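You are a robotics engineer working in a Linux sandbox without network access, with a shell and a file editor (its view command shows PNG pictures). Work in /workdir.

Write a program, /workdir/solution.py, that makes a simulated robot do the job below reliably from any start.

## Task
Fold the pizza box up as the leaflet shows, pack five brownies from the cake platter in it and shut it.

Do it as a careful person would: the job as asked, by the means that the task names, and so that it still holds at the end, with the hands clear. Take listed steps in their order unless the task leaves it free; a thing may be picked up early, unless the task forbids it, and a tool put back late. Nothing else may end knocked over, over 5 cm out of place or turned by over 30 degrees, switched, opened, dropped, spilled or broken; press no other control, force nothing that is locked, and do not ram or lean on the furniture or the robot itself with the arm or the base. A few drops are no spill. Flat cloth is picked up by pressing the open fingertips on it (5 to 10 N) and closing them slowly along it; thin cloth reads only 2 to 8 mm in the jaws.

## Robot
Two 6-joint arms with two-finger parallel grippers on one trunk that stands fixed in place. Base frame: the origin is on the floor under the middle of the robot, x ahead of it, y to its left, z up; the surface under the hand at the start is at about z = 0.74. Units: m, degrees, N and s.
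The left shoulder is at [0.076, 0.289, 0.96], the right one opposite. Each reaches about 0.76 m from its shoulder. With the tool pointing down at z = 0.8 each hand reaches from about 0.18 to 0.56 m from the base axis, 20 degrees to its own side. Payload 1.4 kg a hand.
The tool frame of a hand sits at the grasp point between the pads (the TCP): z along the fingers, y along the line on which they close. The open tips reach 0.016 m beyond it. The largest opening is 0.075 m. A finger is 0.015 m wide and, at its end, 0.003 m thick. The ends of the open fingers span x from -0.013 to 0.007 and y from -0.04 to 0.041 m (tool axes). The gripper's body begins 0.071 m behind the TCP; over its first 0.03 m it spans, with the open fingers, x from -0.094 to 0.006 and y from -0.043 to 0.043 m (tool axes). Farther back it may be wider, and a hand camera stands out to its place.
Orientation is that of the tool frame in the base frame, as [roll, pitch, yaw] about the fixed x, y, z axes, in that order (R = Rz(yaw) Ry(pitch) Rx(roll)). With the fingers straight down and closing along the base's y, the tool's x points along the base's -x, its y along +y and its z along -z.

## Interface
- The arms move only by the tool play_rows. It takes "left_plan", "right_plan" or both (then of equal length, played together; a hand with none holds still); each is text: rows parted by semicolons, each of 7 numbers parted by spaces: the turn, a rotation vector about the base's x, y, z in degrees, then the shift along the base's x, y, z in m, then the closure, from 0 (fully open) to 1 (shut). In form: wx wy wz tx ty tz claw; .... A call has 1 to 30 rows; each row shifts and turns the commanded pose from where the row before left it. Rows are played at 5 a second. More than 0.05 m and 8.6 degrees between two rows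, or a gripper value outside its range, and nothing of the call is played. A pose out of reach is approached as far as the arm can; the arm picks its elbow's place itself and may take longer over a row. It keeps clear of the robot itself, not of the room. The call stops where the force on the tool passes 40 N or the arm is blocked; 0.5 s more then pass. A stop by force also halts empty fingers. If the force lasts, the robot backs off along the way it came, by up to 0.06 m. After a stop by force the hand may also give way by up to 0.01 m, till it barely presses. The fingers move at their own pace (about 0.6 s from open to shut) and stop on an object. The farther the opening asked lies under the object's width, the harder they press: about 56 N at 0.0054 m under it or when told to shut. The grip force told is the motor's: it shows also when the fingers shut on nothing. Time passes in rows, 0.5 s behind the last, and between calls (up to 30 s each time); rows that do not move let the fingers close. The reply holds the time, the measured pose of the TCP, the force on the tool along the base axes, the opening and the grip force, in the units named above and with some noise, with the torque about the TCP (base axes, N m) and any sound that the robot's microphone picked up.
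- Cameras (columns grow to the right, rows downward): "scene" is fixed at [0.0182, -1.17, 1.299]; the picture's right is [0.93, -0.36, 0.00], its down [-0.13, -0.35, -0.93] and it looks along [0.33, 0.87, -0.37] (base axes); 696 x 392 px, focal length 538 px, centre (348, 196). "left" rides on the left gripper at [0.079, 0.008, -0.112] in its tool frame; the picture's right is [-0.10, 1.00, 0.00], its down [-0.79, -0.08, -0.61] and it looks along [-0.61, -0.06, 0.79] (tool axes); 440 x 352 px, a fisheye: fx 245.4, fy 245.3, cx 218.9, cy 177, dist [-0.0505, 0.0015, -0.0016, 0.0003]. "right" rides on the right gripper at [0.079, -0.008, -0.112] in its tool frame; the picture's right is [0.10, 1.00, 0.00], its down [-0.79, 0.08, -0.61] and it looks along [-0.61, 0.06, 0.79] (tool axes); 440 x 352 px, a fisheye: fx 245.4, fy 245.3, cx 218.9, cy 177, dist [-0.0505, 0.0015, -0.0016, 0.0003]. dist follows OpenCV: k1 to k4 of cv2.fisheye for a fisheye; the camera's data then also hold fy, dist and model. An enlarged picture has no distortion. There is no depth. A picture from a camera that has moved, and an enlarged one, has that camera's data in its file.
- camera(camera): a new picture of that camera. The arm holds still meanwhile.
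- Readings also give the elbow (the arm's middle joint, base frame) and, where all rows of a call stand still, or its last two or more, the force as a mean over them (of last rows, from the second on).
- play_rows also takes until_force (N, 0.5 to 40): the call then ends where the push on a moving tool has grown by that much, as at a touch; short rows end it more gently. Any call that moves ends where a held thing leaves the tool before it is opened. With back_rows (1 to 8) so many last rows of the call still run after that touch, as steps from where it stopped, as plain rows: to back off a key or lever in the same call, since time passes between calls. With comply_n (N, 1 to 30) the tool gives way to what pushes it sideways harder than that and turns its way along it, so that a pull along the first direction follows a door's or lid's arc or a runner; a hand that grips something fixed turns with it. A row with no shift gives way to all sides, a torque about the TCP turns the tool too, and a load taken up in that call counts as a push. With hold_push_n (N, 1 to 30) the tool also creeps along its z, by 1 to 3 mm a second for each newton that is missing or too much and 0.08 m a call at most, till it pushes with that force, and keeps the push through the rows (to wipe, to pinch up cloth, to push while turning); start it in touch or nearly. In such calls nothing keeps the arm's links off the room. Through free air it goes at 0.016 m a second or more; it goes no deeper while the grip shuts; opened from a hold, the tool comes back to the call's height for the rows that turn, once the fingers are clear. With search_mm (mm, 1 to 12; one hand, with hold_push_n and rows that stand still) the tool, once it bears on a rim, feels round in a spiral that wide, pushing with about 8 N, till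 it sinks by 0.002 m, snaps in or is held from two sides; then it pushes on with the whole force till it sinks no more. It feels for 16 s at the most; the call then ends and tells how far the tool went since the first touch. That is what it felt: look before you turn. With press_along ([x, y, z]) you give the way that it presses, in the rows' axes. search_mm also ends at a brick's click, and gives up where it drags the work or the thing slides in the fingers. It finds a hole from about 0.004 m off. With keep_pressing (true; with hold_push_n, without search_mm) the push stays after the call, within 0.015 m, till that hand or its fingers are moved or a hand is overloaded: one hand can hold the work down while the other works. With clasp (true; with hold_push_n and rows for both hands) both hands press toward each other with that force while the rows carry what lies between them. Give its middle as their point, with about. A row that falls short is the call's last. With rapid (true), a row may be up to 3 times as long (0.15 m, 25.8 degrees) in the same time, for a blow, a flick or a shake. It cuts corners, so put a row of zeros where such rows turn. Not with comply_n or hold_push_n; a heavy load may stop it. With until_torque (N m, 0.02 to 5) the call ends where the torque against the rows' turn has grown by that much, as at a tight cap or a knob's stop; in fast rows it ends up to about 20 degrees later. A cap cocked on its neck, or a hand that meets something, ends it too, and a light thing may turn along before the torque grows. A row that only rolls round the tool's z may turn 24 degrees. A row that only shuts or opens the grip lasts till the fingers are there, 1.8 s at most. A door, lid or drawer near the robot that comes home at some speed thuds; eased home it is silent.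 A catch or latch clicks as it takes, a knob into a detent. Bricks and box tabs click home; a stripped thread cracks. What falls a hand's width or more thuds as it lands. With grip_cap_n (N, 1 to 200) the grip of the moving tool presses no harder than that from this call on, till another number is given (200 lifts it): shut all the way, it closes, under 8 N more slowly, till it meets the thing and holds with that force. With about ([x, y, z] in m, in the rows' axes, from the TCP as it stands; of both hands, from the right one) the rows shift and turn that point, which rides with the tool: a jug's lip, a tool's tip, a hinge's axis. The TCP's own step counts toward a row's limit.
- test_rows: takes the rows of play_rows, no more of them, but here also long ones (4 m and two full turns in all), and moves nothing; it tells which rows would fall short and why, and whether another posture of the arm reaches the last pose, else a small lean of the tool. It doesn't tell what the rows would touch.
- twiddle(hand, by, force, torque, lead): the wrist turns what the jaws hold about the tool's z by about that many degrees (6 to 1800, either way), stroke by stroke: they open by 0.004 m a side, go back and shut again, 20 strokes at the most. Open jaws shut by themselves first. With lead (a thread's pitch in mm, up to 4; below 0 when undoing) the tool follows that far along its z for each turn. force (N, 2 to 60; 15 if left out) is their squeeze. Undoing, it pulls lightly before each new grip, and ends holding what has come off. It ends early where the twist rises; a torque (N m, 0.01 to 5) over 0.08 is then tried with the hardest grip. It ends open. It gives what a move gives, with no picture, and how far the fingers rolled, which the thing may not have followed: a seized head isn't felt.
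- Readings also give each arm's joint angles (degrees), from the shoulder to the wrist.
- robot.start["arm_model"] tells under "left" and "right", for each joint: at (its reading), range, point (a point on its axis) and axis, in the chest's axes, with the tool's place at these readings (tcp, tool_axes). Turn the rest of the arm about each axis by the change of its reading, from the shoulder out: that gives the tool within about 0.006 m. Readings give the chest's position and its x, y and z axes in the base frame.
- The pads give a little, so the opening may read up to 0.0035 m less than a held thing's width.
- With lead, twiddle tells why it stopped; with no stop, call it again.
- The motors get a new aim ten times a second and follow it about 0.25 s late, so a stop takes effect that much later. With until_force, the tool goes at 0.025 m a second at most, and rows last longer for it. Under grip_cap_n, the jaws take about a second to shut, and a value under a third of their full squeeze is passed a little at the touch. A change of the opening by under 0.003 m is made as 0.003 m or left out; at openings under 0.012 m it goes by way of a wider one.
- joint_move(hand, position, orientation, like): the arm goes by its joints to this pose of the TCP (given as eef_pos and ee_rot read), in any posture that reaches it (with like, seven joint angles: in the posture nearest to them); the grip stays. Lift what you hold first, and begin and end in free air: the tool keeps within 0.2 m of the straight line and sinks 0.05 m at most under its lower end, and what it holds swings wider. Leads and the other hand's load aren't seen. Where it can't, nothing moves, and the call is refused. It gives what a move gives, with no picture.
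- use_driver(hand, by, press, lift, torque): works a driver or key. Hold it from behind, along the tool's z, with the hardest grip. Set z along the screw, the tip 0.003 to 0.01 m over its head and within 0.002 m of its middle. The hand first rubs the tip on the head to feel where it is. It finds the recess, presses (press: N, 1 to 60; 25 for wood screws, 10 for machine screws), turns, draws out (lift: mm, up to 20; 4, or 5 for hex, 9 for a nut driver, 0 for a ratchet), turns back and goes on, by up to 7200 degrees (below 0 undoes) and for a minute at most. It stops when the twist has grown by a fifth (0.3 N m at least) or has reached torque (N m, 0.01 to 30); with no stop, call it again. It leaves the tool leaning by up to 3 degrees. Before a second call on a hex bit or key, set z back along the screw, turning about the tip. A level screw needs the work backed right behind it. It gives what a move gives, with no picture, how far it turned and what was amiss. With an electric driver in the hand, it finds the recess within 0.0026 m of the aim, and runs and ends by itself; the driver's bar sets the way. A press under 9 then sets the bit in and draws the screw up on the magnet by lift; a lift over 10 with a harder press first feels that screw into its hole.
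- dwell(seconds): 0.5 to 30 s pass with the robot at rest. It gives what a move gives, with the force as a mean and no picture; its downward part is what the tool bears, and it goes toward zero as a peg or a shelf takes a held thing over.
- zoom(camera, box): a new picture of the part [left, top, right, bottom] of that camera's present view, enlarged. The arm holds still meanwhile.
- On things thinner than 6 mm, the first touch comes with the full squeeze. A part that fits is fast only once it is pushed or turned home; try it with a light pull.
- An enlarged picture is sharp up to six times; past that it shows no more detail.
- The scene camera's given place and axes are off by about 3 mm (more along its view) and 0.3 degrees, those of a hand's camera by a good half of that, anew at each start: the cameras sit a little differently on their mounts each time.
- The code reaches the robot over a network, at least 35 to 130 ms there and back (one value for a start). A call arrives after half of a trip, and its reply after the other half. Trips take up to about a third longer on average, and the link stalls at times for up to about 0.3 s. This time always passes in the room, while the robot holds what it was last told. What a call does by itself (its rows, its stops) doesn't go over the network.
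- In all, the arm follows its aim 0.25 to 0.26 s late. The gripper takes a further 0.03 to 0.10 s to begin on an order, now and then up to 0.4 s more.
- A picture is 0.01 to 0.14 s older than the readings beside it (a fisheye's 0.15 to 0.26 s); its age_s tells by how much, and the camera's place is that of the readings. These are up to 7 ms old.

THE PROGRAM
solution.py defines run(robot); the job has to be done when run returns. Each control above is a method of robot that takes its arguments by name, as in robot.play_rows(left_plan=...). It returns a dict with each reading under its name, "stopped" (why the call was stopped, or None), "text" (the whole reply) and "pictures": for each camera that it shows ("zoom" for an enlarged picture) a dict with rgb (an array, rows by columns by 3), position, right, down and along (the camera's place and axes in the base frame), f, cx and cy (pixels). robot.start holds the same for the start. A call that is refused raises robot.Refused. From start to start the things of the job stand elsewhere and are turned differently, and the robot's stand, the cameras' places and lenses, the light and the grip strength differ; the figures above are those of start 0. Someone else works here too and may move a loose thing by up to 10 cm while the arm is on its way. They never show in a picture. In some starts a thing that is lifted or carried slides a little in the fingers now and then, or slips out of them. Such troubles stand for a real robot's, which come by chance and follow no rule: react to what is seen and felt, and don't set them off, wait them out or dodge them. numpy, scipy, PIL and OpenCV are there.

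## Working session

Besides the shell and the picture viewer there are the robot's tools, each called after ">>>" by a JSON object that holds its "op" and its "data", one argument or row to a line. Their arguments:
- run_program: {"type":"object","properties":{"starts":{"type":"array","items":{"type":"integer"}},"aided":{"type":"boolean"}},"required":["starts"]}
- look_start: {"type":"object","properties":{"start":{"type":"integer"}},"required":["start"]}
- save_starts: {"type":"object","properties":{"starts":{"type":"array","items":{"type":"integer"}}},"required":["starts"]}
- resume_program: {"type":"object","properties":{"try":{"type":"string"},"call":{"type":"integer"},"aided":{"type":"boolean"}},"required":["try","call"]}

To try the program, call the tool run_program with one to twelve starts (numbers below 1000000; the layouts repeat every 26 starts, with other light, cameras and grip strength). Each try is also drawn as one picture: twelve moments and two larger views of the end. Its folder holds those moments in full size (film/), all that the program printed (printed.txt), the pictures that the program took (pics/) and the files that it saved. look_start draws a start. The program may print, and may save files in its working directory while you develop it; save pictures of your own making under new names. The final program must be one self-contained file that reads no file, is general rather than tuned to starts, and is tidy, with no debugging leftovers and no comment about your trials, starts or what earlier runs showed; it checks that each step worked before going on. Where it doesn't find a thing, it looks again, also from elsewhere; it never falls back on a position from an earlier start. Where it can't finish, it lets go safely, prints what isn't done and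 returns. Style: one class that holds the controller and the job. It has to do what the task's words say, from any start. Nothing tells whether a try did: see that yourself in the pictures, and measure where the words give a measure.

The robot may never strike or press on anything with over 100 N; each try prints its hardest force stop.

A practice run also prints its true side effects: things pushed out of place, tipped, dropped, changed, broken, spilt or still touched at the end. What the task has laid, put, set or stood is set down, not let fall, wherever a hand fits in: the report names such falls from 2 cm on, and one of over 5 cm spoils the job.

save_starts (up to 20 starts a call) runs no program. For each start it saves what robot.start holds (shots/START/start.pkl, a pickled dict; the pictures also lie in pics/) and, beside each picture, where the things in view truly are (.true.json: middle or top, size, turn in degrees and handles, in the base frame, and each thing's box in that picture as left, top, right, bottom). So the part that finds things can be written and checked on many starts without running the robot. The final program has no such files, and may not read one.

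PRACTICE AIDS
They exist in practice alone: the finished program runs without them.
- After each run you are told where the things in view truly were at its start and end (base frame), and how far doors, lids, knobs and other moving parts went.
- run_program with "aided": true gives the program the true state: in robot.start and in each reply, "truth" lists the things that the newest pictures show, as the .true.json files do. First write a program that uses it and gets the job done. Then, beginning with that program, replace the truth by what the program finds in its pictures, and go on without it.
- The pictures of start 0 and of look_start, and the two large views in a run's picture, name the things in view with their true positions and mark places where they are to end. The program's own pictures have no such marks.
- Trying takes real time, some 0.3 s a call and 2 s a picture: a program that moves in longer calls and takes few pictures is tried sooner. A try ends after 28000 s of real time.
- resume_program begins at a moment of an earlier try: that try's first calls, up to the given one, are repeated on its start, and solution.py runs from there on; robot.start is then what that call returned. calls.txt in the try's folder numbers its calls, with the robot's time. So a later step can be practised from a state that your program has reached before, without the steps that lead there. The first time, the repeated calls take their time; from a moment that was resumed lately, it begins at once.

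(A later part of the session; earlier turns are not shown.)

```bash
cd /workdir; cat src/b_see.py
```

```text
class GiveUp(Exception):
    """The job cannot be carried on."""


Way = namedtuple('Way', 'tcp tool width wrench')                # a waypoint: true pose, opening, push on the world
Choice = namedtuple('Choice', 'cost hand phases')               # one way to do a step; phases() gives lists of waypoints
Brace = namedtuple('Brace', 'spot tool press')                  # how shut fingers hold the box down, in the box frame


def stack(ways):
    return Way(*map(np.array, zip(*ways)))


def lifted(way, height):
    """The same pose, so much higher and touching nothing."""
    return way._replace(tcp=way.tcp + height * Z, wrench=0 * way.wrench)


class PizzaBoxJob:
    """Estimates where the box and the hands truly are, moves the soft arms, and does the job."""

    def __init__(self, robot):
        self.robot, self.reading = robot, robot.start
        self.root = {hand: vec(0.06, y, 0) + robot.start['chest position'] for hand, y in zip(HANDS, (0.3, -0.3))}
        self.state = np.zeros(TILT + 1)
        self.state[BOX] = 0.4, 0, 0
        self.spread = np.diag(np.r_[ARM_SPREAD, ARM_SPREAD, 0.2, 0.2, 0.5, [0.003] * len(HINGES), WOBBLE_SPREAD, 0] ** 2)
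        self.sighted = set()
        self.lag = {hand: np.zeros(6) for hand in HANDS}
        self.aim, self.command, self.joints, self.bracing = {}, {}, {}, {}
        for hand in HANDS:
            self.rebase(hand, self.width(hand))

    # ------------------------------------------------------------ where things are

    def width(self, hand):
        return self.reading[hand + '_grip_width']

    def read_pose(self, hand):
        return (np.array(self.reading[hand + '_eef_pos']),
                Rotation.from_euler('xyz', self.reading[hand + '_ee_rot'], degrees=True).as_matrix())

    def true_pose(self, hand, state=None, loaded=False):
        """The TCP's pose in the base frame, with the arm's errors taken out of the reading."""
        errors = (self.state if state is None else state)[ARM[hand]]
        q = inverse(self.root[hand], *self.read_pose(hand))[0]
        jacobian, weight = forward(self.root[hand], q)[2:4]
        q = q + errors[:6] + errors[6:12] * weight
        if loaded:
            q = q + FLEX * jacobian.T @ np.r_[self.reading[hand + '_contact_force'], self.reading[hand + '_ft_torque']] / STIFFNESS
        return forward(self.root[hand] + errors[12:15], q)[:2]

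    def box_frame(self, state=None):
        x, y, yaw, tilt = (self.state if state is None else state)[np.r_[BOX, TILT]]
        level = spin(yaw * Z)
        axes = level @ spin(-tilt * X)
        return vec(x, y, TABLE) + (level - axes) @ (0.103 * Y), axes

    def in_box(self, hand, tip):
        """Where a point of the tool is in the box frame, and the tool's orientation there."""
        tcp, tool = self.true_pose(hand, loaded=True)
        origin, axes = self.box_frame()
        return (tcp + tool @ tip - origin) @ axes, axes.T @ tool

    def angle(self, hinge):
        return np.degrees(self.state[FOLDS][HINGES.index(hinge)])

    def doubt(self, hinge):
        index = FOLDS.start + HINGES.index(hinge)
        return np.degrees(np.sqrt(self.spread[index, index]))

    def reset(self, index, value, spread):
        """Put a fresh guess in the place of a part of the state."""
        index = np.atleast_1d(np.arange(len(self.state))[index])
        self.state[index] = value
        self.spread[index, :] = self.spread[:, index] = 0
        self.spread[index, index] = np.square(spread)

    def expect(self, hinge, degrees, spread):
        self.reset(FOLDS.start + HINGES.index(hinge), np.radians(degrees), np.radians(spread))

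    def disturb(self, shift=0.006, degrees=2):
        """The box has been touched and may have slid by about so much."""
        self.spread[BOX, BOX] += np.diag(vec(shift, shift, np.radians(degrees)) ** 2)
        self.spread[FOLDS, FOLDS] += np.diag(np.radians(1.5 * (self.state[FOLDS] > 0.1)) ** 2)

    def mount(self, hand, picture, state):
        """The camera's place and axes in the tool frame."""
        tcp, tool = self.read_pose(hand)
        errors = state[ARM[hand]]
        axes = tool.T @ np.stack([picture['right'], picture['down'], picture['along']], 1)
        return (picture['position'] - tcp) @ tool + errors[15:18], spin(errors[18:21]) @ axes

    def eye(self, hand, picture, state):
        """The camera's place and axes in the base frame."""
        tcp, tool = self.true_pose(hand, state, loaded=np.any(self.aim[hand].wrench))
        place, axes = self.mount(hand, picture, state)
        return tcp + tool @ place + state[WOBBLE][:3], spin(state[WOBBLE][3:]) @ tool @ axes

    def eye_in_box(self, hand, picture, state):
        place, axes = self.eye(hand, picture, state)
        origin, box = self.box_frame(state)
        return (place - origin) @ box, box.T @ axes

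    def slopes(self, function, state, hand):
        """Derivatives of a function of the state, by the entries that bear on this hand's camera."""
        value = function(state)
        result = np.zeros((len(value), len(state)))
        for index in np.r_[ARM[hand], BOX, WOBBLE, TILT]:
            nudged = state.copy()
            nudged[index] += 1e-5
            result[:, index] = (function(nudged) - value) / 1e-5
        return result

    def solve(self, state, slopes, misses, weights):
        """One step of the iterated Kalman filter: the state and spread that explain the misses at state."""
        information = slopes.T @ (slopes * weights[:, None])
        spread = np.linalg.solve(np.eye(len(state)) + self.spread @ information, self.spread)
        step = spread @ (slopes.T @ (weights * (misses + slopes @ (state - self.state))))
        return self.state + step, (spread + spread.T) / 2

    def learn_fingertips(self, hand, picture):
        """Calibrate the camera's mount on the two fingertips, if both are seen against the card."""
        tips = np.array([[0.0058, side * (self.width(hand) / 2 + 0.002), 0.0148] for side in (-1, 1)])

        def pixels(state):
            place, axes = self.mount(hand, picture, state)
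            return project(picture, (tips - place) @ axes).ravel()

        planes = colour_planes(picture['rgb'])
        found = [find_fingertip(planes, pixel) for pixel in pixels(self.state).reshape(2, 2)]
        if all(pixel is not None for pixel in found):
            misses = np.ravel(found) - pixels(self.state)
            if np.abs(misses).max() < 11:
                self.state, self.spread = self.solve(self.state, self.slopes(pixels, self.state, hand), misses,
                                                     1 / vec(2, 1, 2, 1) ** 2)

    def fit(self, hand, picture, state, reaches):
        """Fit the box's outline to a picture, from a first guess: state, spread, share and count of matches."""
        planes = colour_planes(picture['rgb'])
        spread = self.spread
        for reach in reaches:
            place, axes = self.eye_in_box(hand, picture, state)
            shape = fold_blank(state[FOLDS])
            panel, point, aside, along, bare = outline_from(shape, place)
            panel, point, aside, along = panel[bare], point[bare], aside[bare], along[bare]
            pixel = project(picture, (point - place) @ axes)
            gradient = np.stack([project(picture, (point + 1e-5 * e - place) @ axes) - pixel for e in np.eye(3)], -1) / 1e-5
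            normal = np.einsum('nij,nj->ni', gradient, along)[:, ::-1] * [-1, 1]
            normal *= (np.sign(np.einsum('ni,nij,nj->n', normal, gradient, aside)) / np.linalg.norm(normal, axis=1))[:, None]
            offset, found, clear = find_edges(planes, pixel, normal, reach)
            if found.sum() < 12:
                return state, spread, 0, 0
            pull = np.einsum('ni,nij->nj', normal, gradient)[found]
            panel, point, offset = panel[found], point[found], offset[found]

            def pose(trial):
                moved, turned = self.eye_in_box(hand, picture, trial)
                return np.r_[moved, rotvec_of(turned @ axes.T)]

            slopes = -np.c_[pull, np.cross(point - place, pull)] @ self.slopes(pose, state, hand)
            for number, hinge in enumerate(HINGES):
                rotation, shift = shape[0][number + 1], shape[1][number + 1]
                swing = np.cross(rotation @ np.cross(PANELS[hinge].outward, Z), point - rotation @ PANELS[hinge].hinge - shift)
                slopes[:, FOLDS.start + number] = (pull * swing).sum(1) * MOVED_BY[panel, number]
            better = state
            for _ in range(3):
                left = offset - slopes @ (better - state)
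                weights = 1 / (1 + (left / (reach / 4)) ** 2) / max(1.2, reach / 2) ** 2
                better, spread = self.solve(state, slopes, offset, weights)
            state = better
        matches = np.sum(np.abs(left) < 1.5)
        return state, spread, matches / max(np.sum(clear | found), 1), matches

    def from_above(self, hand, picture, height, corner, size, pitch):
        """The picture as laid on a level plane: rows run along the base's x and columns along its y."""
        place, axes = self.eye(hand, picture, self.state)
        rows, columns = np.indices(size)
        points = np.stack([corner[0] + rows * pitch, corner[1] + columns * pitch, np.full(size, TABLE + height)], -1)
        pixels = project(picture, (points - place) @ axes).astype(np.float32)
        return cv2.remap(picture['rgb'], pixels[..., 0], pixels[..., 1], cv2.INTER_LINEAR)

    def search(self, hand, picture):
        """Guesses of the state, with the box wherever on the table its shape matches the picture best."""
        pitch, corner, half = 0.005, vec(-0.3, -0.85), 90
        _, warmth, light = colour_planes(self.from_above(hand, picture, CARD, corner, (280, 340), pitch))
        evidence = np.where(warmth > 0.13, 1, np.where(light > DARK, -1, 0)).astype(np.float32)
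        eye = self.eye_in_box(hand, picture, self.state)[0]
        grid = np.stack([*(np.indices((2 * half + 1,) * 2) - half) * pitch, np.zeros((2 * half + 1,) * 2)], -1)
        shadow = np.isfinite(cast(fold_blank(self.state[FOLDS]), eye, grid.reshape(-1, 3) - eye))
        shadow = shadow.reshape(grid.shape[:2]).astype(np.float32)
        template = 2 * shadow - cv2.dilate(shadow, np.ones((9, 9)))
        guesses = []
        for yaw in range(-60, 61, 4):
            turned = cv2.warpAffine(template, cv2.getRotationMatrix2D((half, half), yaw, 1), template.shape)
            _, score, _, (column, row) = cv2.minMaxLoc(cv2.matchTemplate(evidence, turned, cv2.TM_CCORR))
            guesses.append((score, *(corner + (vec(row, column) + half) * pitch), np.radians(yaw)))
        return max(guesses)[1:]

    def scan(self, hand, picture, state, hinge):
        """The state with this hinge at the angle whose silhouette agrees best with the picture."""
        _, warmth, light = colour_planes(picture['rgb'])
        place, axes = self.eye_in_box(hand, picture, state)
        index, moved = FOLDS.start + HINGES.index(hinge), MOVED_BY[RIM_PANEL, HINGES.index(hinge)]
        trials = np.repeat(state[None], 41, 0)
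        trials[:, index] = np.maximum(self.state[index] + np.radians(self.doubt(hinge)) * np.linspace(-3, 3, 41), 0)
        shapes = [fold_blank(trial[FOLDS]) for trial in trials]
        owner, inset = RIM_PANEL[moved][::2], (RIM_POINT - 0.002 * RIM_OUT)[moved][::2]
        rays = np.concatenate([np.einsum('nij,nj->ni', turns[owner], inset) + shifts[owner] for turns, shifts in shapes]) - place
        pixels = project(picture, rays @ axes)
        evidence = np.where(sample(warmth, pixels) > 0.13, 1, np.where(sample(light, pixels) > DARK, -1, 0))
        scores = vec(*(evidence @ np.isfinite(cast(shape, place, rays)) for shape in shapes))
        return trials[np.argmax(scores - np.linspace(-3, 3, 41) ** 2)]

    def observe(self, hand, picture):
        """Update the estimate from a picture. Tells whether the box was found in it."""
        self.reset(WOBBLE, 0, WOBBLE_SPREAD)
        kept = self.state.copy(), self.spread.copy()
        for anew in (True,) if hand not in self.sighted else (False, True):
            if anew:
                self.reset(BOX, self.search(hand, picture), vec(0.03, 0.03, 0.1))
            state = self.fit(hand, picture, self.state.copy(), (28, 20, 12, 7) if anew else (14, 8, 5))[0]
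            for hinge in HINGES:
                if self.doubt(hinge) > 5:
                    state = self.scan(hand, picture, state, hinge)
            state, spread, share, matches = self.fit(hand, picture, state, (7, 4, 3, 3))
            self.match = share, matches, anew
            if share > 0.6 and matches > 40:
                self.state, self.spread = state, spread
                self.sighted.add(hand)
                return True
        self.state, self.spread = kept
        return False
```

```bash
cd /workdir; cat src/c_move.py
```

```text
    def snap(self, hand):
        return self.robot.camera(camera=hand)['pictures'][hand]

    def look(self, hand):
        """Find the box from where the hand is, or else from farther off."""
        side = 1 if hand == 'left' else -1
        for view in (None, (0.3, 0.1 * side, 0), (0.3, 0.25 * side, -40 * side), (0.3, -0.05 * side, -20 * side)):
            if view:
                self.let_go()
                self.glide(hand, Way(vec(*view[:2], TABLE + 0.23), attitude(view[2], -10), self.aim[hand].width, np.zeros(6)))
            picture = self.snap(hand)
            if self.observe(hand, picture):
                return picture
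        raise GiveUp('the box is not to be seen')

    # ------------------------------------------------------------ what the arms can reach

    def way(self, point, tool, width, tip=TIP, force=NONE, at=None):
        """A waypoint, given in the box frame: the tool's point tip is there, and pushes with force (or at does)."""
        origin, axes = self.box_frame()
        tool = axes @ tool
        arm, force = np.broadcast_arrays(tool @ (tip if at is None else at), force @ axes.T)
        return Way(origin + point @ axes.T - tool @ tip, tool, width, np.concatenate([force, np.cross(arm, force)], -1))

    def carried(self, way, place):
        """The waypoint as it would be if the box stood at this place (x, y, yaw)."""
        swing = spin((place[..., 2:] - self.state[BOX][2]) * Z)
        return Way(place * [1, 1, 0] + TABLE * Z + apply(swing, way.tcp - self.box_frame()[0]), swing @ way.tool, way.width,
                   np.concatenate([apply(swing, way.wrench[..., :3]), apply(swing, way.wrench[..., 3:])], -1))

    def motor_angles(self, hand, way):
        """The joints' readings at a waypoint, how far the command must lie beyond them, and the reach to spare."""
        errors = self.state[ARM[hand]]
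        q, spare = inverse(self.root[hand] + errors[12:15], way.tcp, way.tool)
        jacobian, weight = forward(self.root[hand], q)[2:4]
        give = apply(undo(jacobian), way.wrench) / STIFFNESS
        strain = np.linalg.norm(apply(jacobian[..., :3, :], give), axis=-1)
        give = give * (MOST_STRAIN / np.maximum(strain, MOST_STRAIN))[..., None]
        return q - errors[:6] - errors[6:12] * weight + FLEX * give, give, np.minimum(spare - 0.004, 0.4 * (0.125 - strain))

    def margin(self, hand, way):
        """How far a waypoint is within the arm's limits, in degrees of its joints or in mm."""
        q, give, spare = self.motor_angles(hand, way)
        tcp, tool, *_, forearm = forward(self.root[hand], q + give)
        hull = tcp[..., None, :] + HULL @ undo(tool)
        ledge = (outside(hull, *LEDGE) - LEDGE_GAP - 0.012 * (np.abs(hull[..., 1]) > 0.22)).min(-1)
        ledge = np.minimum(ledge, outside(hull - self.root[hand], *COLUMN).min(-1) - LEDGE_GAP)
        for points, gap in ((hull, 0.046), (np.array([[0, 1], [0.25, 0.75], [0.5, 0.5]]) @ forearm, 0.09)):
            ledge = np.minimum(ledge, np.linalg.norm(points[..., :2] - POLE, axis=-1).min(-1) - gap)
        joints = [np.minimum(a - JOINT_RANGE[:, 0], JOINT_RANGE[:, 1] - a).min(-1) for a in (q, q + give)]
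        elbow = np.minimum(q, q + give)[..., 2] - ELBOW_BEND - np.radians(8)
        return np.minimum(1000 * np.minimum(spare, ledge), np.degrees(np.min([elbow, *joints], 0)))

    def occupied(self, hand, way, commanded=False):
        """The room that an arm takes up at a waypoint, as the robot reckons it."""
        q, give, _ = self.motor_angles(hand, way)
        tcp, tool, *_, forearm = forward(self.root[hand], q + give * commanded)
        halves = BULK[1] + np.asarray(way.width)[..., None, None] * np.outer(X, Y / 2)
        corners = (BULK[0][:, None] + halves[..., None, :] * CORNERS).reshape(*halves.shape[:-2], -1, 3)
        shares = np.linspace(0.4, 1, 4)
        return tcp, tool, halves, tcp[..., None, :] + corners @ undo(tool), np.c_[1 - shares, shares] @ forearm

    @staticmethod
    def between(one, other):
        """The gap in mm between two arms, each as occupied gives it."""
        gaps = [np.linalg.norm(one[4][..., None, :] - other[4][..., None, :, :], axis=-1).min((-1, -2)) - 0.09]
        for (tcp, tool, halves, _, _), (*_, corners, forearm) in ((one, other), (other, one)):
            for points, radius in ((corners, 0), (forearm, 0.04)):
                local = (points - tcp[..., None, :]) @ tool
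                gaps += [outside(local, middle, halves[..., k, None, :]).min(-1) - radius for k, middle in enumerate(BULK[0])]
        return 1000 * np.min(gaps, 0)

    def leeway(self, way, points):
        """The gap in mm between a hand at a waypoint and points that are given in the box frame."""
        origin, axes = self.box_frame()
        local = (origin + np.r_[points, [-Z]] @ axes.T - way.tcp[..., None, :]) @ way.tool
        body = np.minimum(outside(local, vec(-0.044, 0, -0.13), vec(0.05, 0.06, 0.07)),
                          outside(local, vec(0.05, 0, -0.125), vec(0.05, 0.02, 0.025)))
        local[..., 1] = np.abs(np.abs(local[..., 1]) - np.asarray(way.width)[..., None] / 2)
        normals, distances = finger_faces(0)
        return 1000 * np.minimum((local @ normals.T - distances).max(-1), body).min(-1)

    # ------------------------------------------------------------ moving the arms

    def rebase(self, hand, width, stopped=False):
        """Take the arm's present pose as the start of its next move."""
        q = inverse(self.root[hand], *self.read_pose(hand))[0]
        beyond = self.lag[hand]
        if stopped:
            felt = np.r_[self.reading[hand + '_contact_force'], self.reading[hand + '_ft_torque']]
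            beyond = -forward(self.root[hand], q)[2].T @ felt / STIFFNESS
        self.joints[hand], self.command[hand] = q, forward(self.root[hand], q + beyond)[:2]
        self.aim[hand] = Way(*self.true_pose(hand), width, np.zeros(6))

    def row_count(self, hand, way, step, by_joints):
        ends = sum(self.motor_angles(hand, stack([self.aim[hand], way]))[:2])
        tcp, tool = forward(self.root[hand], ends)[:2]
        swing = np.abs(ends[1] - ends[0]).max() / 0.23 if by_joints else np.linalg.norm(rotvec_of(tool[1] @ tool[0].T)) / 0.115
        return int(max(np.linalg.norm(tcp[1] - tcp[0]) / step, abs(way.width - self.aim[hand].width) / step, swing)) + 1

    def row(self, hand, way, share, by_joints):
        """The row that goes on to this share of the leg to a waypoint. It allows for the joints' give and friction."""
        start = self.aim[hand]
        tcp, width, wrench = (start[k] + share * (way[k] - start[k]) for k in (0, 2, 3))
        if by_joints:
            first, last = sum(self.motor_angles(hand, stack([start, way]))[:2])
            q, give = first + (last - first) * (1 - np.cos(np.pi * share) + 2 * share) / 4, 0
        else:
            tool = spin(share * rotvec_of(way.tool @ start.tool.T)) @ start.tool
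            q, give, _ = self.motor_angles(hand, Way(tcp, tool, width, wrench))
        self.lag[hand] = np.clip(self.lag[hand] + 3 * (q - self.joints[hand]), -FRICTION_LAG, FRICTION_LAG)
        (from_tcp, from_tool), (tcp, tool) = self.command[hand], forward(self.root[hand], q + give + self.lag[hand])[:2]
        self.joints[hand], self.command[hand] = q, (tcp, tool)
        return np.r_[np.degrees(rotvec_of(tool @ from_tool.T)), tcp - from_tcp, np.clip(1 - width / OPEN, 0, 1)]

    def move(self, plans, step=0.035, still=0, by_joints=False, **options):
        """Play each hand's waypoints, in step with the other's. Tells whether they were played to their end."""
        rows, legs = [], []
        for leg in range(max(map(len, plans.values()))):
            ends = {hand: ways[min(leg, len(ways) - 1)] for hand, ways in plans.items()}
            count = max(self.row_count(hand, end, step, by_joints) for hand, end in ends.items())
            for share in np.arange(1, count + 1) / count:
                row = np.array([self.row(hand, end, share, by_joints) for hand, end in ends.items()])
                size = max(np.linalg.norm(row[:, :3], axis=1).max() / 8.5, np.linalg.norm(row[:, 3:6], axis=1).max() / 0.049)
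                parts = int(size / (3 if by_joints else 1)) + 1
                rows += [row / ([parts] * 6 + [1])] * parts
                legs += [leg] * parts
            self.aim.update(ends)
        rows = np.array(rows + [rows[-1] * ([0] * 6 + [1])] * still)
        if still:                                          # the fingers answer sooner than the arm
            rows[1:, :, 6] = rows[:-1, :, 6].copy()
        for first in range(0, len(rows), 30):
            texts = {hand + '_plan': ';'.join(' '.join('%.5f' % value for value in row) for row in rows[first:first + 30, number])
                     for number, hand in enumerate(plans)}
            self.reading = self.robot.play_rows(**texts, **options, **({'rapid': True} if by_joints else {}))
            if self.reading['stopped'] or 'out of reach' in self.reading['text']:
                self.recover(plans)
                slipped = re.search(r'row (\d+).*held thing left', self.reading['stopped'] or '')
                leg = legs[min(first + int(slipped.group(1)), len(legs)) - 1] if slipped else None
                return bool(slipped) and self.move({hand: ways[min(leg, len(ways) - 1):] for hand, ways in plans.items()},
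                                                   step, still, by_joints, **options)
        return True

    def recover(self, moved):
        """After a call that fell short, go on from where the arms are, and press on the box again."""
        told = self.reading
        for hand in HANDS:
            held = self.aim[hand]
            if hand in moved or told['stopped']:
                self.rebase(hand, held.width, stopped=True)
                brace = self.bracing.pop(hand, None)
                if brace is not None:
                    self.move({hand: [held._replace(tcp=self.aim[hand].tcp)]})
                    self.bracing[hand] = brace
        self.reading = {**self.reading, 'stopped': told['stopped']}

    def settle(self, plans, tolerance=0.002, **options):
        """Move through free air, and correct the last pose till it is met. Tells whether it nearly is."""
        self.move(plans, still=1, **options)
        for attempt in range(3):
            for hand, ways in plans.items():
                self.rebase(hand, ways[-1].width)
            miss = max(np.linalg.norm(self.aim[hand].tcp - ways[-1].tcp) for hand, ways in plans.items())
            if miss < tolerance or attempt == 2:
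                return miss < max(tolerance, 0.005)
            self.move({hand: ways[-1:] for hand, ways in plans.items()}, still=1)

    def glide(self, hand, way, tolerance=0.02, **others):
        """Travel to a waypoint in free air, over the top of the box; the other hand travels along or makes room."""
        other, start = OTHER[hand], self.aim[hand]
        if not others and other not in self.bracing:
            path = stack([end._replace(tcp=tcp) for end in (start, way) for tcp in np.linspace(start.tcp, way.tcp, 6)[2:]])
            if self.between(self.occupied(hand, path), self.occupied(other, self.aim[other])).min() < 15:
                self.park(other)
        return self.settle({name: self.over_the_box(name, end) for name, end in {hand: way, **others}.items()},
                           tolerance, step=0.06, by_joints=True)

    def over_the_box(self, hand, way):
        height = TABLE + max(0.045 + self.rim()[:, 2].max(), 0.075)
        return [lifted(end, max(height - end.tcp[2], 0)) for end in (self.aim[hand], way) if end.tcp[2] < height - 0.01] + [way]

    def park(self, hand):
        spot = Way(vec(0.3, 0.45 if hand == 'left' else -0.45, TABLE + 0.24), attitude(), OPEN, np.zeros(6))
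        if np.linalg.norm(self.aim[hand].tcp - spot.tcp) > 0.03:
            self.settle({hand: self.over_the_box(hand, spot)}, 0.03, step=0.06, by_joints=True)
```

```bash
cd /workdir; cat src/d_job.py src/e_two.py
```

```text
    # ------------------------------------------------------------ laying the box ready for a step

    def survey(self):
        """Find the blank, and calibrate both arms on it from several sides."""
        for hand in HANDS:
            self.reset(BOX, self.search(hand, self.reading['pictures'][hand]), vec(0.03, 0.03, 0.1))
        for hand, side in zip(HANDS, (1, -1)):
            self.park(OTHER[hand])
            middle = self.state[BOX][1] - 0.09
            for x, y, height, yaw, pitch in ((0.3, 0.05, 0.24, 0, -15), (0.33, 0.17, 0.16, -80, 0), (0.36, 0.05, 0.1, 35, 5)):
                self.glide(hand, Way(vec(x, np.clip(middle * side + y, -0.03, 0.35) * side, TABLE + height),
                                     attitude(yaw * side, pitch), OPEN, np.zeros(6)))
                self.learn_fingertips(hand, self.look(hand))
        self.nearest = self.state[BOX][0] - 0.06       # the table is known only where the blank has lain

    def rim(self, hinge=None, angle=None):
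        """Points on the edges of all panels, in the box frame; a hinge may be supposed to stand at another angle."""
        folds = self.state[FOLDS].copy()
        if hinge:
            folds[HINGES.index(hinge)] = np.radians(angle)
        turns, shifts = fold_blank(folds)
        return apply(turns[RIM_PANEL], RIM_POINT) + shifts[RIM_PANEL]

    def obstacles(self, hinge=None):
        """Points on the raised panels that stay where they are, and points that the hinge's panels pass through."""
        moved = MOVED_BY[RIM_PANEL, HINGES.index(hinge)] if hinge else np.zeros(len(RIM_PANEL), bool)
        fixed = self.rim()[~moved]
        swept = [self.rim(hinge, angle)[moved][::3] for angle in range(15, 170, 15) if hinge and hinge != 'front wall']
        return fixed[fixed[:, 2] > 0.008][::2], np.concatenate([np.zeros((0, 3))] + swept)

    def brace_way(self, brace, force=NONE):
        return self.way(brace.spot, brace.tool, 0, force=force - brace.press * Z)

    def braces(self, hand, spots, press, obstacles):
        """The ways in which a hand can press on one of the spots without touching the obstacles, and their costs."""
        side = 1 if hand == 'right' else -1
        x, y, yaw, pitch, roll = np.array([(*spot, yaw, *tilt) for spot, yaw, tilt in product(
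            spots, (0, 45, -45, 90, -90), ((0, 0), (18, 0), (0, 18), (18, 18), (32, 10), (0, 30)))]).T
        found = Brace(np.c_[x, y, np.full(len(x), CARD)], turn(Y, -pitch) @ turn(X, side * roll) @ attitude(side * yaw), press)
        gap = self.leeway(self.brace_way(found), obstacles)
        fits = gap >= min(gap.max(), 6)
        cost = 0.015 * np.abs(yaw) + 0.08 * np.hypot(pitch, roll) + 0.3 * np.maximum(14 - gap, 0)
        return Brace(found.spot[fits], found.tool[fits], press), cost[fits]

    def room(self, places):
        """How many mm the box would have to spare at these places, toward the platter and the table's edge."""
        rim = self.rim()[::2]
        far = (rim[:, 0] * np.cos(places[:, 2:]) - rim[:, 1] * np.sin(places[:, 2:]) - 0.008 * (rim[:, 2] > 0.012)).max(1)
        return 1000 * np.minimum(self.platter_edge - far - places[:, 0], places[:, 0] - self.nearest + 0.01)

    def plan(self, choices, places, effort, spots, press, hinge):
        """The best of the places, the choices and the other hand's braces, and the least margin that goes with them."""
        def worth(margin):
            return np.minimum(np.minimum(margin, 14), 3 * margin)

        fixed, swept = self.obstacles(hinge)
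        room, holders, best = self.room(places), {}, (-np.inf,)
        for choice in choices:
            phases, other = choice.phases(), OTHER[choice.hand]
            ways = stack(phases[0][:1] + [way for phase in phases[1:] for way in phase[::-5][::-1]])
            there = self.carried(ways, places[:, None])
            fingers = there.tcp + TIP[2] * there.tool[..., 2] + (ways.width[:, None] / 2 + 0.005) * np.abs(there.tool[..., 1])
            platter = 1000 * (self.platter_edge - fingers[..., 0] + 0.5 * np.maximum(fingers[..., 2] - TABLE - 0.03, 0))
            margin = np.minimum(self.margin(choice.hand, there), platter).min(1)
            margin = np.minimum(np.minimum(margin, room), self.leeway(ways, fixed).min() + 3)
            cost = effort + choice.cost
            if (worth(margin) - cost).max() <= best[0] + (4 if press else 0):
                continue
            brace = None
            if press:
                if other not in holders:
                    options, costs = self.braces(other, spots, press, np.r_[fixed, swept])
                    holders[other] = options, costs, self.margin(other, self.carried(self.brace_way(options), places[:, None]))
                options, costs, reach = holders[other]
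                likely = places[np.argmax(worth(np.minimum(margin, reach.max(1))) - cost)]
                worker = self.occupied(choice.hand, self.carried(Way(*(part[:, None] for part in ways)), likely), True)
                holder = self.carried(self.brace_way(options), likely)
                gap = np.min([*self.between(worker, self.occupied(other, holder)),
                              *self.between(worker, self.occupied(other, holder, True)),
                              *self.between([part[[0, -1]] for part in worker], self.occupied(other, lifted(holder, 0.09)))], 0)
                origin, axes = self.box_frame()
                twist = np.abs(np.cross(ways.tcp[:, None] - origin - options.spot @ axes.T, ways.wrench[:, None, :3])[..., 2]).max(0)
                if other in self.bracing:
                    held = self.bracing[other]
                    costs = costs + 3 * np.any((options.spot != held.spot) | np.any(options.tool != held.tool, -1), -1)
                margin, cost = np.minimum(np.minimum(margin[:, None], reach), gap - 4), cost[:, None] + costs + 4 * twist
            index = np.unravel_index(np.argmax(worth(margin) - cost), margin.shape)
            if press:
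                brace = Brace(options.spot[index[1]], options.tool[index[1]], press)
            best = max(best, (worth(margin[index]) - cost[index], margin[index], index[0], choice, brace), key=lambda entry: entry[0])
        return best[1:]

    def arrange(self, choices, spots=(), press=0, hinge=None, elsewhere=False):
        """Pick one of the choices, slide the box to where that is in reach, and bring the hands to their posts."""
        for attempt in range(4):
            here = self.state[BOX].copy()
            places = np.array([here, *product(np.arange(self.platter_edge - 0.11, self.nearest, -0.012),
                                              (0, 0.05, 0.1, 0.15), np.radians([0, -6, 6]))])[:None if attempt < 3 else 1]
            away = np.abs(places - here)
            effort = (away @ [30, 10, 0] + np.abs(places - [0, 0.08, 0]) @ [0, 10, 12] + 7) * np.any(away, 1)
            effort += 40 * (away[:, 0] < 0.012) * (elsewhere and attempt == 0)
            margin, index, choice, brace = self.plan(choices, places[:1], effort[:1], spots, press, hinge)
            if margin < (3 if attempt else 9) or effort[0]:
                margin, index, choice, brace = self.plan(choices, places, effort, spots, press, hinge)
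            if index == 0:
                break
            self.slide_box(places[index])
        if margin < -8:
            raise GiveUp('there is no place on the table where the box can be worked on')
        other = OTHER[choice.hand]
        if not (brace and other in self.bracing and all(map(np.array_equal, brace, self.bracing[other]))):
            self.let_go()
        self.glide(choice.hand, choice.phases()[0][0])
        if brace and not self.bracing:
            self.brace(other, brace)
        self.look(choice.hand)
        return choice

    def brace(self, hand, brace):
        """Bring the shut fingers down on the box and press."""
        way = self.brace_way(brace)
        if self.settle({hand: self.over_the_box(hand, lifted(way, 0.02))}, 0.006, step=0.06, by_joints=True):
            self.move({hand: [lifted(way, height) for height in (0.012, 0.006, 0)]
                       + [way._replace(wrench=share * way.wrench) for share in (0.15, 0.35, 0.65, 1)]})
            self.bracing[hand] = brace

    def let_go(self):
        """Lift the hand that holds the box down, if one does."""
        for hand in list(self.bracing):
            del self.bracing[hand]
            way = self.aim[hand]._replace(tcp=self.true_pose(hand, loaded=True)[0])
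            self.settle({hand: [self.aim[hand]._replace(wrench=0.4 * way.wrench), lifted(way, 0.006), lifted(way, 0.1)]}, 0.03)
            self.disturb(0.002, 0.5)

    def push(self, hand, ways, **options):
        """Move a hand against the box, while the hand that holds it down pushes back."""
        plans, other = {hand: ways}, OTHER[hand]
        if other in self.bracing:
            held, forces = self.aim[other], stack(ways).wrench[:, :3] * [-0.6, -0.6, 0] - self.bracing[other].press * Z
            plans[other] = [held._replace(wrench=np.r_[force, np.cross(held.tool @ TIP, force)]) for force in forces]
        return self.move(plans, **options)

    def slide_box(self, place):
        """Slide the box to a place (x, y, yaw) with a finger of each hand on it."""
        self.let_go()
        start, braces = self.state[BOX].copy(), {}
        for hand, rows in (('left', (0.13, 0.04) if self.angle('wall top') < 4 else (0.04, 0)), ('right', (-0.24, -0.19))):
            options, costs = self.braces(hand, list(product((0, -0.04, 0.04), rows)), 12, self.obstacles()[0])
            margins = self.margin(hand, self.carried(self.brace_way(options), np.array([[start], [place]]))).min(0)
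            best = np.argmax(np.minimum(margins, 14) - costs + 20 * np.abs(options.spot[:, 1] + 0.09))
            braces[hand] = Brace(options.spot[best], options.tool[best], 9)

        def touch(hand, height=0.0, force=NONE):
            return self.way(braces[hand].spot + height * Z, braces[hand].tool, 0, force=force)

        def touching():
            return {hand: brace._replace(spot=self.in_box(hand, TIP)[0] * [1, 1, 0] + CARD * Z) for hand, brace in braces.items()}

        self.glide('left', touch('left', 0.025), 0.008, right=touch('right', 0.025))
        self.move({hand: [touch(hand, *step) for step in ((0.014,), (0.007,), (0,), (0, -4 * Z), (0, -9 * Z))] for hand in HANDS})
        braces = touching()
        count = int(np.linalg.norm((place - start) * [1, 1, 0.25]) / 0.015) + 2
        plans, pulls = {hand: [] for hand in HANDS}, {}
        for share in np.arange(1, count + 1) / count:
            self.state[BOX] = start + share * (place - start)
            for hand in HANDS:
                heading = np.r_[(place - start)[:2], 0] @ self.box_frame()[1] + (place - start)[2] * np.cross(Z, braces[hand].spot)
                pulls[hand] = 5 * heading / (np.linalg.norm(heading) + 0.002)
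                plans[hand].append(self.brace_way(braces[hand], pulls[hand]))
        self.move(plans, still=1)
        for _ in range(2):
            short = {hand: braces[hand].spot - brace.spot for hand, brace in touching().items()}
            if max(map(np.linalg.norm, short.values())) > 0.004:
                pulls = {hand: pulls[hand] + 200 * short[hand] for hand in HANDS}
                self.move({hand: [self.brace_way(braces[hand], pulls[hand])] for hand in HANDS}, still=1)
        braces = touching()
        self.settle({hand: [touch(hand, force=-6 * Z), touch(hand, 0.005), touch(hand, 0.11)._replace(width=OPEN)]
                     for hand in HANDS}, 0.02)
        self.disturb(0.01, 3)
        for hand in HANDS:
            self.look(hand)

    # ------------------------------------------------------------ folding a panel that lies on the table

    GRAB, LEAN, CRUSH, PINCH, TOP = 7, 6, 22, 13, 34

    @staticmethod
    def crease_line(hinge, along):
        """A point on a crease, the way across it to the panel's edge, and how far that is."""
        panel = PANELS[hinge]
        return (panel.hinge + along * np.abs(np.cross(panel.outward, Z)) + CARD / 2 * Z, panel.outward,
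                ((panel.outline - panel.hinge) @ panel.outward).max() - 0.003 * (hinge == 'inner wall'))

    def pinch_phases(self, hinge, along, tool):
        """Waypoints to stand astride of a flat panel, to pinch it, to lean so that its edge lifts, and to let go."""
        origin, out, radius = self.crease_line(hinge, along)
        inset, outer = 0.0705 - radius, np.sign(tool[:, 1] @ out)

        def at(lean, width, press=0, shared=0, up=0.0, squeeze=0):
            inner_tip, outer_tip = (vec(-0.001, side * (width / 2 + 0.001), TIP[2]) for side in (-outer, outer))
            return self.way(origin - inset * out + (CARD / 2 + up) * Z, turn(np.cross(out, Z), lean) @ tool, width - squeeze,
                            inner_tip, -press * (Z + 0.15 * (lean > 0) * out), inner_tip + shared * (outer_tip - inner_tip))

        return [[at(0, OPEN, up=0.085), at(-2.3, OPEN, up=0.012)],
                [at(-2.3, OPEN, up=up) for up in (0.008, 0.004, 0)] + [at(-2.3, OPEN, press, 0.3) for press in (4, 9, 14, 20)],
                [at(-2.3, OPEN, 20, 0.3, squeeze=0.0165)] * 4,
                [at(lean, 0.069, 20 - lean / 5, squeeze=0.02) for lean in np.linspace(0, self.TOP, 7)[1:]],
                [at(self.TOP, 0.072, 7), at(self.TOP, OPEN, 4), at(self.TOP, OPEN, up=0.005), at(15, OPEN, up=0.03), at(0, OPEN, up=0.085)]]

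    def pinch(self, hand, phases):
        above, down, grip, lean, away = phases
        if self.settle({hand: above[1:]}, 0.0025) and self.move({hand: down}) and self.move({hand: grip}, grip_cap_n=self.PINCH):
            self.move({hand: lean}, step=0.05, grip_cap_n=self.PINCH)
        self.settle({hand: away}, 0.03, grip_cap_n=200)
        self.disturb(0.004, 1.5)

    def sweep_phases(self, hinge, along, tool, bend):
        """Waypoints for the outer finger: down beside a panel whose edge is off the table, over with it, and back."""
        origin, out, radius = self.crease_line(hinge, along)
        tool = turn(np.cross(Z, out), self.LEAN) @ tool
        tip = vec(-0.001, np.sign(tool[:, 1] @ out) * OPEN / 2, TIP[2])

        def at(angle, push=0.0, off=0.0, up=0.0):
            radial, back = cos(angle) * out + sin(angle) * Z, sin(angle) * out - cos(angle) * Z
            overlap = np.interp(angle, (50, 85), (radius * sin(10), 0.012)) * (radial if angle > 84 else Z + sin(self.LEAN) * out)
            turning = np.interp(angle, (10, 60, 90, 130, 160), (2.5, 3.5, 5, 6, self.CRUSH if 'side' in hinge else 8))
            slant = np.interp(angle, (10, 50, 84, 100), (np.degrees(np.arcsin(2.5 / self.GRAB)), 50, 84, 90))
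            return self.way(origin + radius * radial + CARD / 2 * sin(angle) * back - overlap + off * out + up * Z,
                            tool, OPEN, tip, -push * turning * (back + radial * cos(slant) / sin(slant)))

        rest = 0.6 * (bend - 15) - 10 * ('side' in hinge)
        return [[at(10, off=0.009, up=0.03), at(10, off=0.009, up=0.012)],
                [at(10, off=0.009), at(10), at(10, 0.5)] + [at(angle, 1) for angle in np.linspace(10, bend, 17)],
                [at(angle, 0.3) for angle in np.linspace(bend - 8, rest, 4)] + [at(rest, off=0.01), at(rest, off=0.01, up=0.07)]]

    def sweep(self, hand, hinge, phases):
        """Push a panel over. Tells how far it went, as the finger feels it."""
        above, over, back = phases
        if self.settle({hand: above}, 0.003):
            self.stroke(hand, over)
        origin, out, _ = self.crease_line(hinge, 0)
        tool = self.in_box(hand, TIP)[1]
        felt = self.in_box(hand, TIP + np.sign(tool[:, 1] @ out) * self.width(hand) / 2 * Y)[0] - origin
        self.push(hand, back[:-1])
        self.settle({hand: back[-1:]}, 0.03)
        self.disturb(0.005, 2)
        return np.degrees(np.arctan2(felt[2] - CARD / 2, felt @ out)) % 360

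    def stroke(self, hand, over):
        self.push(hand, over, still=4)

    def crease_phases(self, hinge, along, tool, bend):
        return self.pinch_phases(hinge, along, tool) + self.sweep_phases(hinge, along, tool, bend)

    def crease(self, hinge, span, spots, goal, bend):
        """Fold a panel over, far enough for it to spring back to goal."""
        for attempt in range(5):
            choices = [Choice(10 * abs(along), hand, partial(self.crease_phases, hinge, along, attitude(yaw), bend))
                       for along, hand, yaw in product(span, HANDS, (90, -90) if PANELS[hinge].outward[0] else (0, 180))]
            choice = self.arrange(choices, spots, 22, hinge, elsewhere=attempt == 2)
            hand, flat = choice.hand, self.angle(hinge) < 45
            if flat:
                self.pinch(hand, choice.phases()[:5])
                self.expect(hinge, 10, 4)
                self.look(hand)
            felt = self.sweep(hand, hinge, choice.phases()[5:])
            self.say('felt', felt)
            if 'side' in hinge and flat and felt > 164:
                self.expect(hinge, 5, 4)
            else:
                self.expect(hinge, *((0.6 * (min(felt, 148) - 10), 5) if 'side' in hinge else (60, 20)))
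            self.look(hand)
            if self.angle(hinge) > goal:
                return
        raise GiveUp('the %s does not stay up' % hinge)

    # ------------------------------------------------------------ the ears

    def behind(self, hinge, angle, spot, tool, off=0.0, push=0.0):
        """The waypoint at which the shut fingers touch the back of a panel, their tip by a spot of the flat blank."""
        folds, number = self.state[FOLDS].copy(), NAMES.index(hinge)
        folds[number - 1] = np.radians(angle)
        rotation, shift = (part[number] for part in fold_blank(folds))
        tip, back = rotation @ spot + shift, -rotation[:, 2]
        normals, distances = finger_faces(0)
        edge = (RIM_POINT[RIM_PANEL == number] @ rotation.T + shift - tip) @ tool + TIP
        rates = normals @ (back @ tool)
        crossings = (edge @ normals.T - distances) / np.where(np.abs(rates) < 1e-6, 1e-6, rates)
        enter, leave = np.where(rates > -1e-6, crossings, -1).max(1), np.where(rates > -1e-6, 1, crossings).min(1)
        clear = max([np.abs(back @ tool) @ vec(0.008, 0.003, 0), *leave[leave > enter]])
        return self.way(tip + (clear + CARD / 2 + off) * back, tool, 0, force=-push * back)

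    def nudge_phases(self, hinge, spot, tool, bend, rest):
        """Waypoints to come down behind a standing panel, to push it till it is bent so far, and to let it spring back."""
        start = self.angle(hinge)
        down = self.behind(hinge, start, spot, tool, 0.012)
        back = [self.behind(hinge, bend + share * (rest - bend), spot, tool, 0.008 * share) for share in (0.33, 0.67, 1)]
        return [[lifted(down, 0.075), lifted(down, 0.04)], [down],
                [self.behind(hinge, angle, spot, tool, push=1.5 * (angle - start) / (bend - start))
                 for angle in np.linspace(start, bend, int(abs(bend - start) / 12) + 2)],
                back + [lifted(back[-1], 0.08)]]

    def nudge(self, hand, hinge, spot, tools, bend, rest):
        """Push a standing panel over with the shut fingers, in the best of some (cost, orientation) pairs."""
        choices = [Choice(cost, hand, partial(self.nudge_phases, hinge, spot, tool, bend, rest)) for cost, tool in tools]
        spots = list(product((0, -0.03), np.array([0.04, 0.07, 0.135]) * (-1 if hand == 'left' else 1)))
        above, down, over, back = self.arrange(choices, spots, 14, hinge if 'ear' in hinge else None).phases()
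        if self.settle({hand: above[1:]}, 0.004) and self.move({hand: down}, step=0.02):
            self.move({hand: over}, still=2)
        self.settle({hand: back}, 0.03)
        self.disturb(0.003, 1)

    def fold_ear(self, ear, bend):
        """Fold an ear in, with the fingers turned to lie flat on it at the end."""
        panel = PANELS[ear]
        across, along = np.sign(panel.hinge[:2])
        hand = 'left' if along > 0 else 'right'
        tools = [(0.2 * pitch + 0.05 * (60 - yaw), turn(Y, -pitch) @ attitude(yaw * across * along))
                 for pitch, yaw in product((0, 15, 30), (60, 30, 0))]
        self.nudge(hand, ear, panel.hinge + 0.04 * panel.outward + 0.002 * across * X, tools, bend, 0.6 * (bend - 15) + 8)
        self.expect(ear, 0.6 * (bend - 15), 12)
        self.expect(panel.parent, min(self.angle(panel.parent), 75), 4)
        self.look(hand)

    def straighten(self, side):
        """Push a side upright, from where it springs back less far than it stood."""
        across = np.sign(PANELS[side].hinge[0])
        tools = [(0.1 * pitch + 0.02 * abs(yaw), turn(Y, -pitch) @ attitude(yaw)) for pitch, yaw in product((0, 15, 30), (0, 45, -45, 90))]
        self.nudge('left', side, vec(across * 0.135, 0.07, 0), tools, 98, 80)
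        self.expect(side, 83, 4)

    def fold_sides(self):
        for side, k in (('far', 1), ('near', -1)):
            self.crease(side + ' side', (0, 0.04, -0.04, 0.075, -0.075),
                        list(product((0.02 * k, -0.02 * k, -0.06 * k), (-0.085, -0.05, 0, 0.05, 0.085))), 72, 168)

    def fold_ears(self):
        for end, side in product(('back', 'front'), ('far', 'near')):
            self.fold_ear('%s %s ear' % (side, end), self.EAR)

    EAR = 155
```

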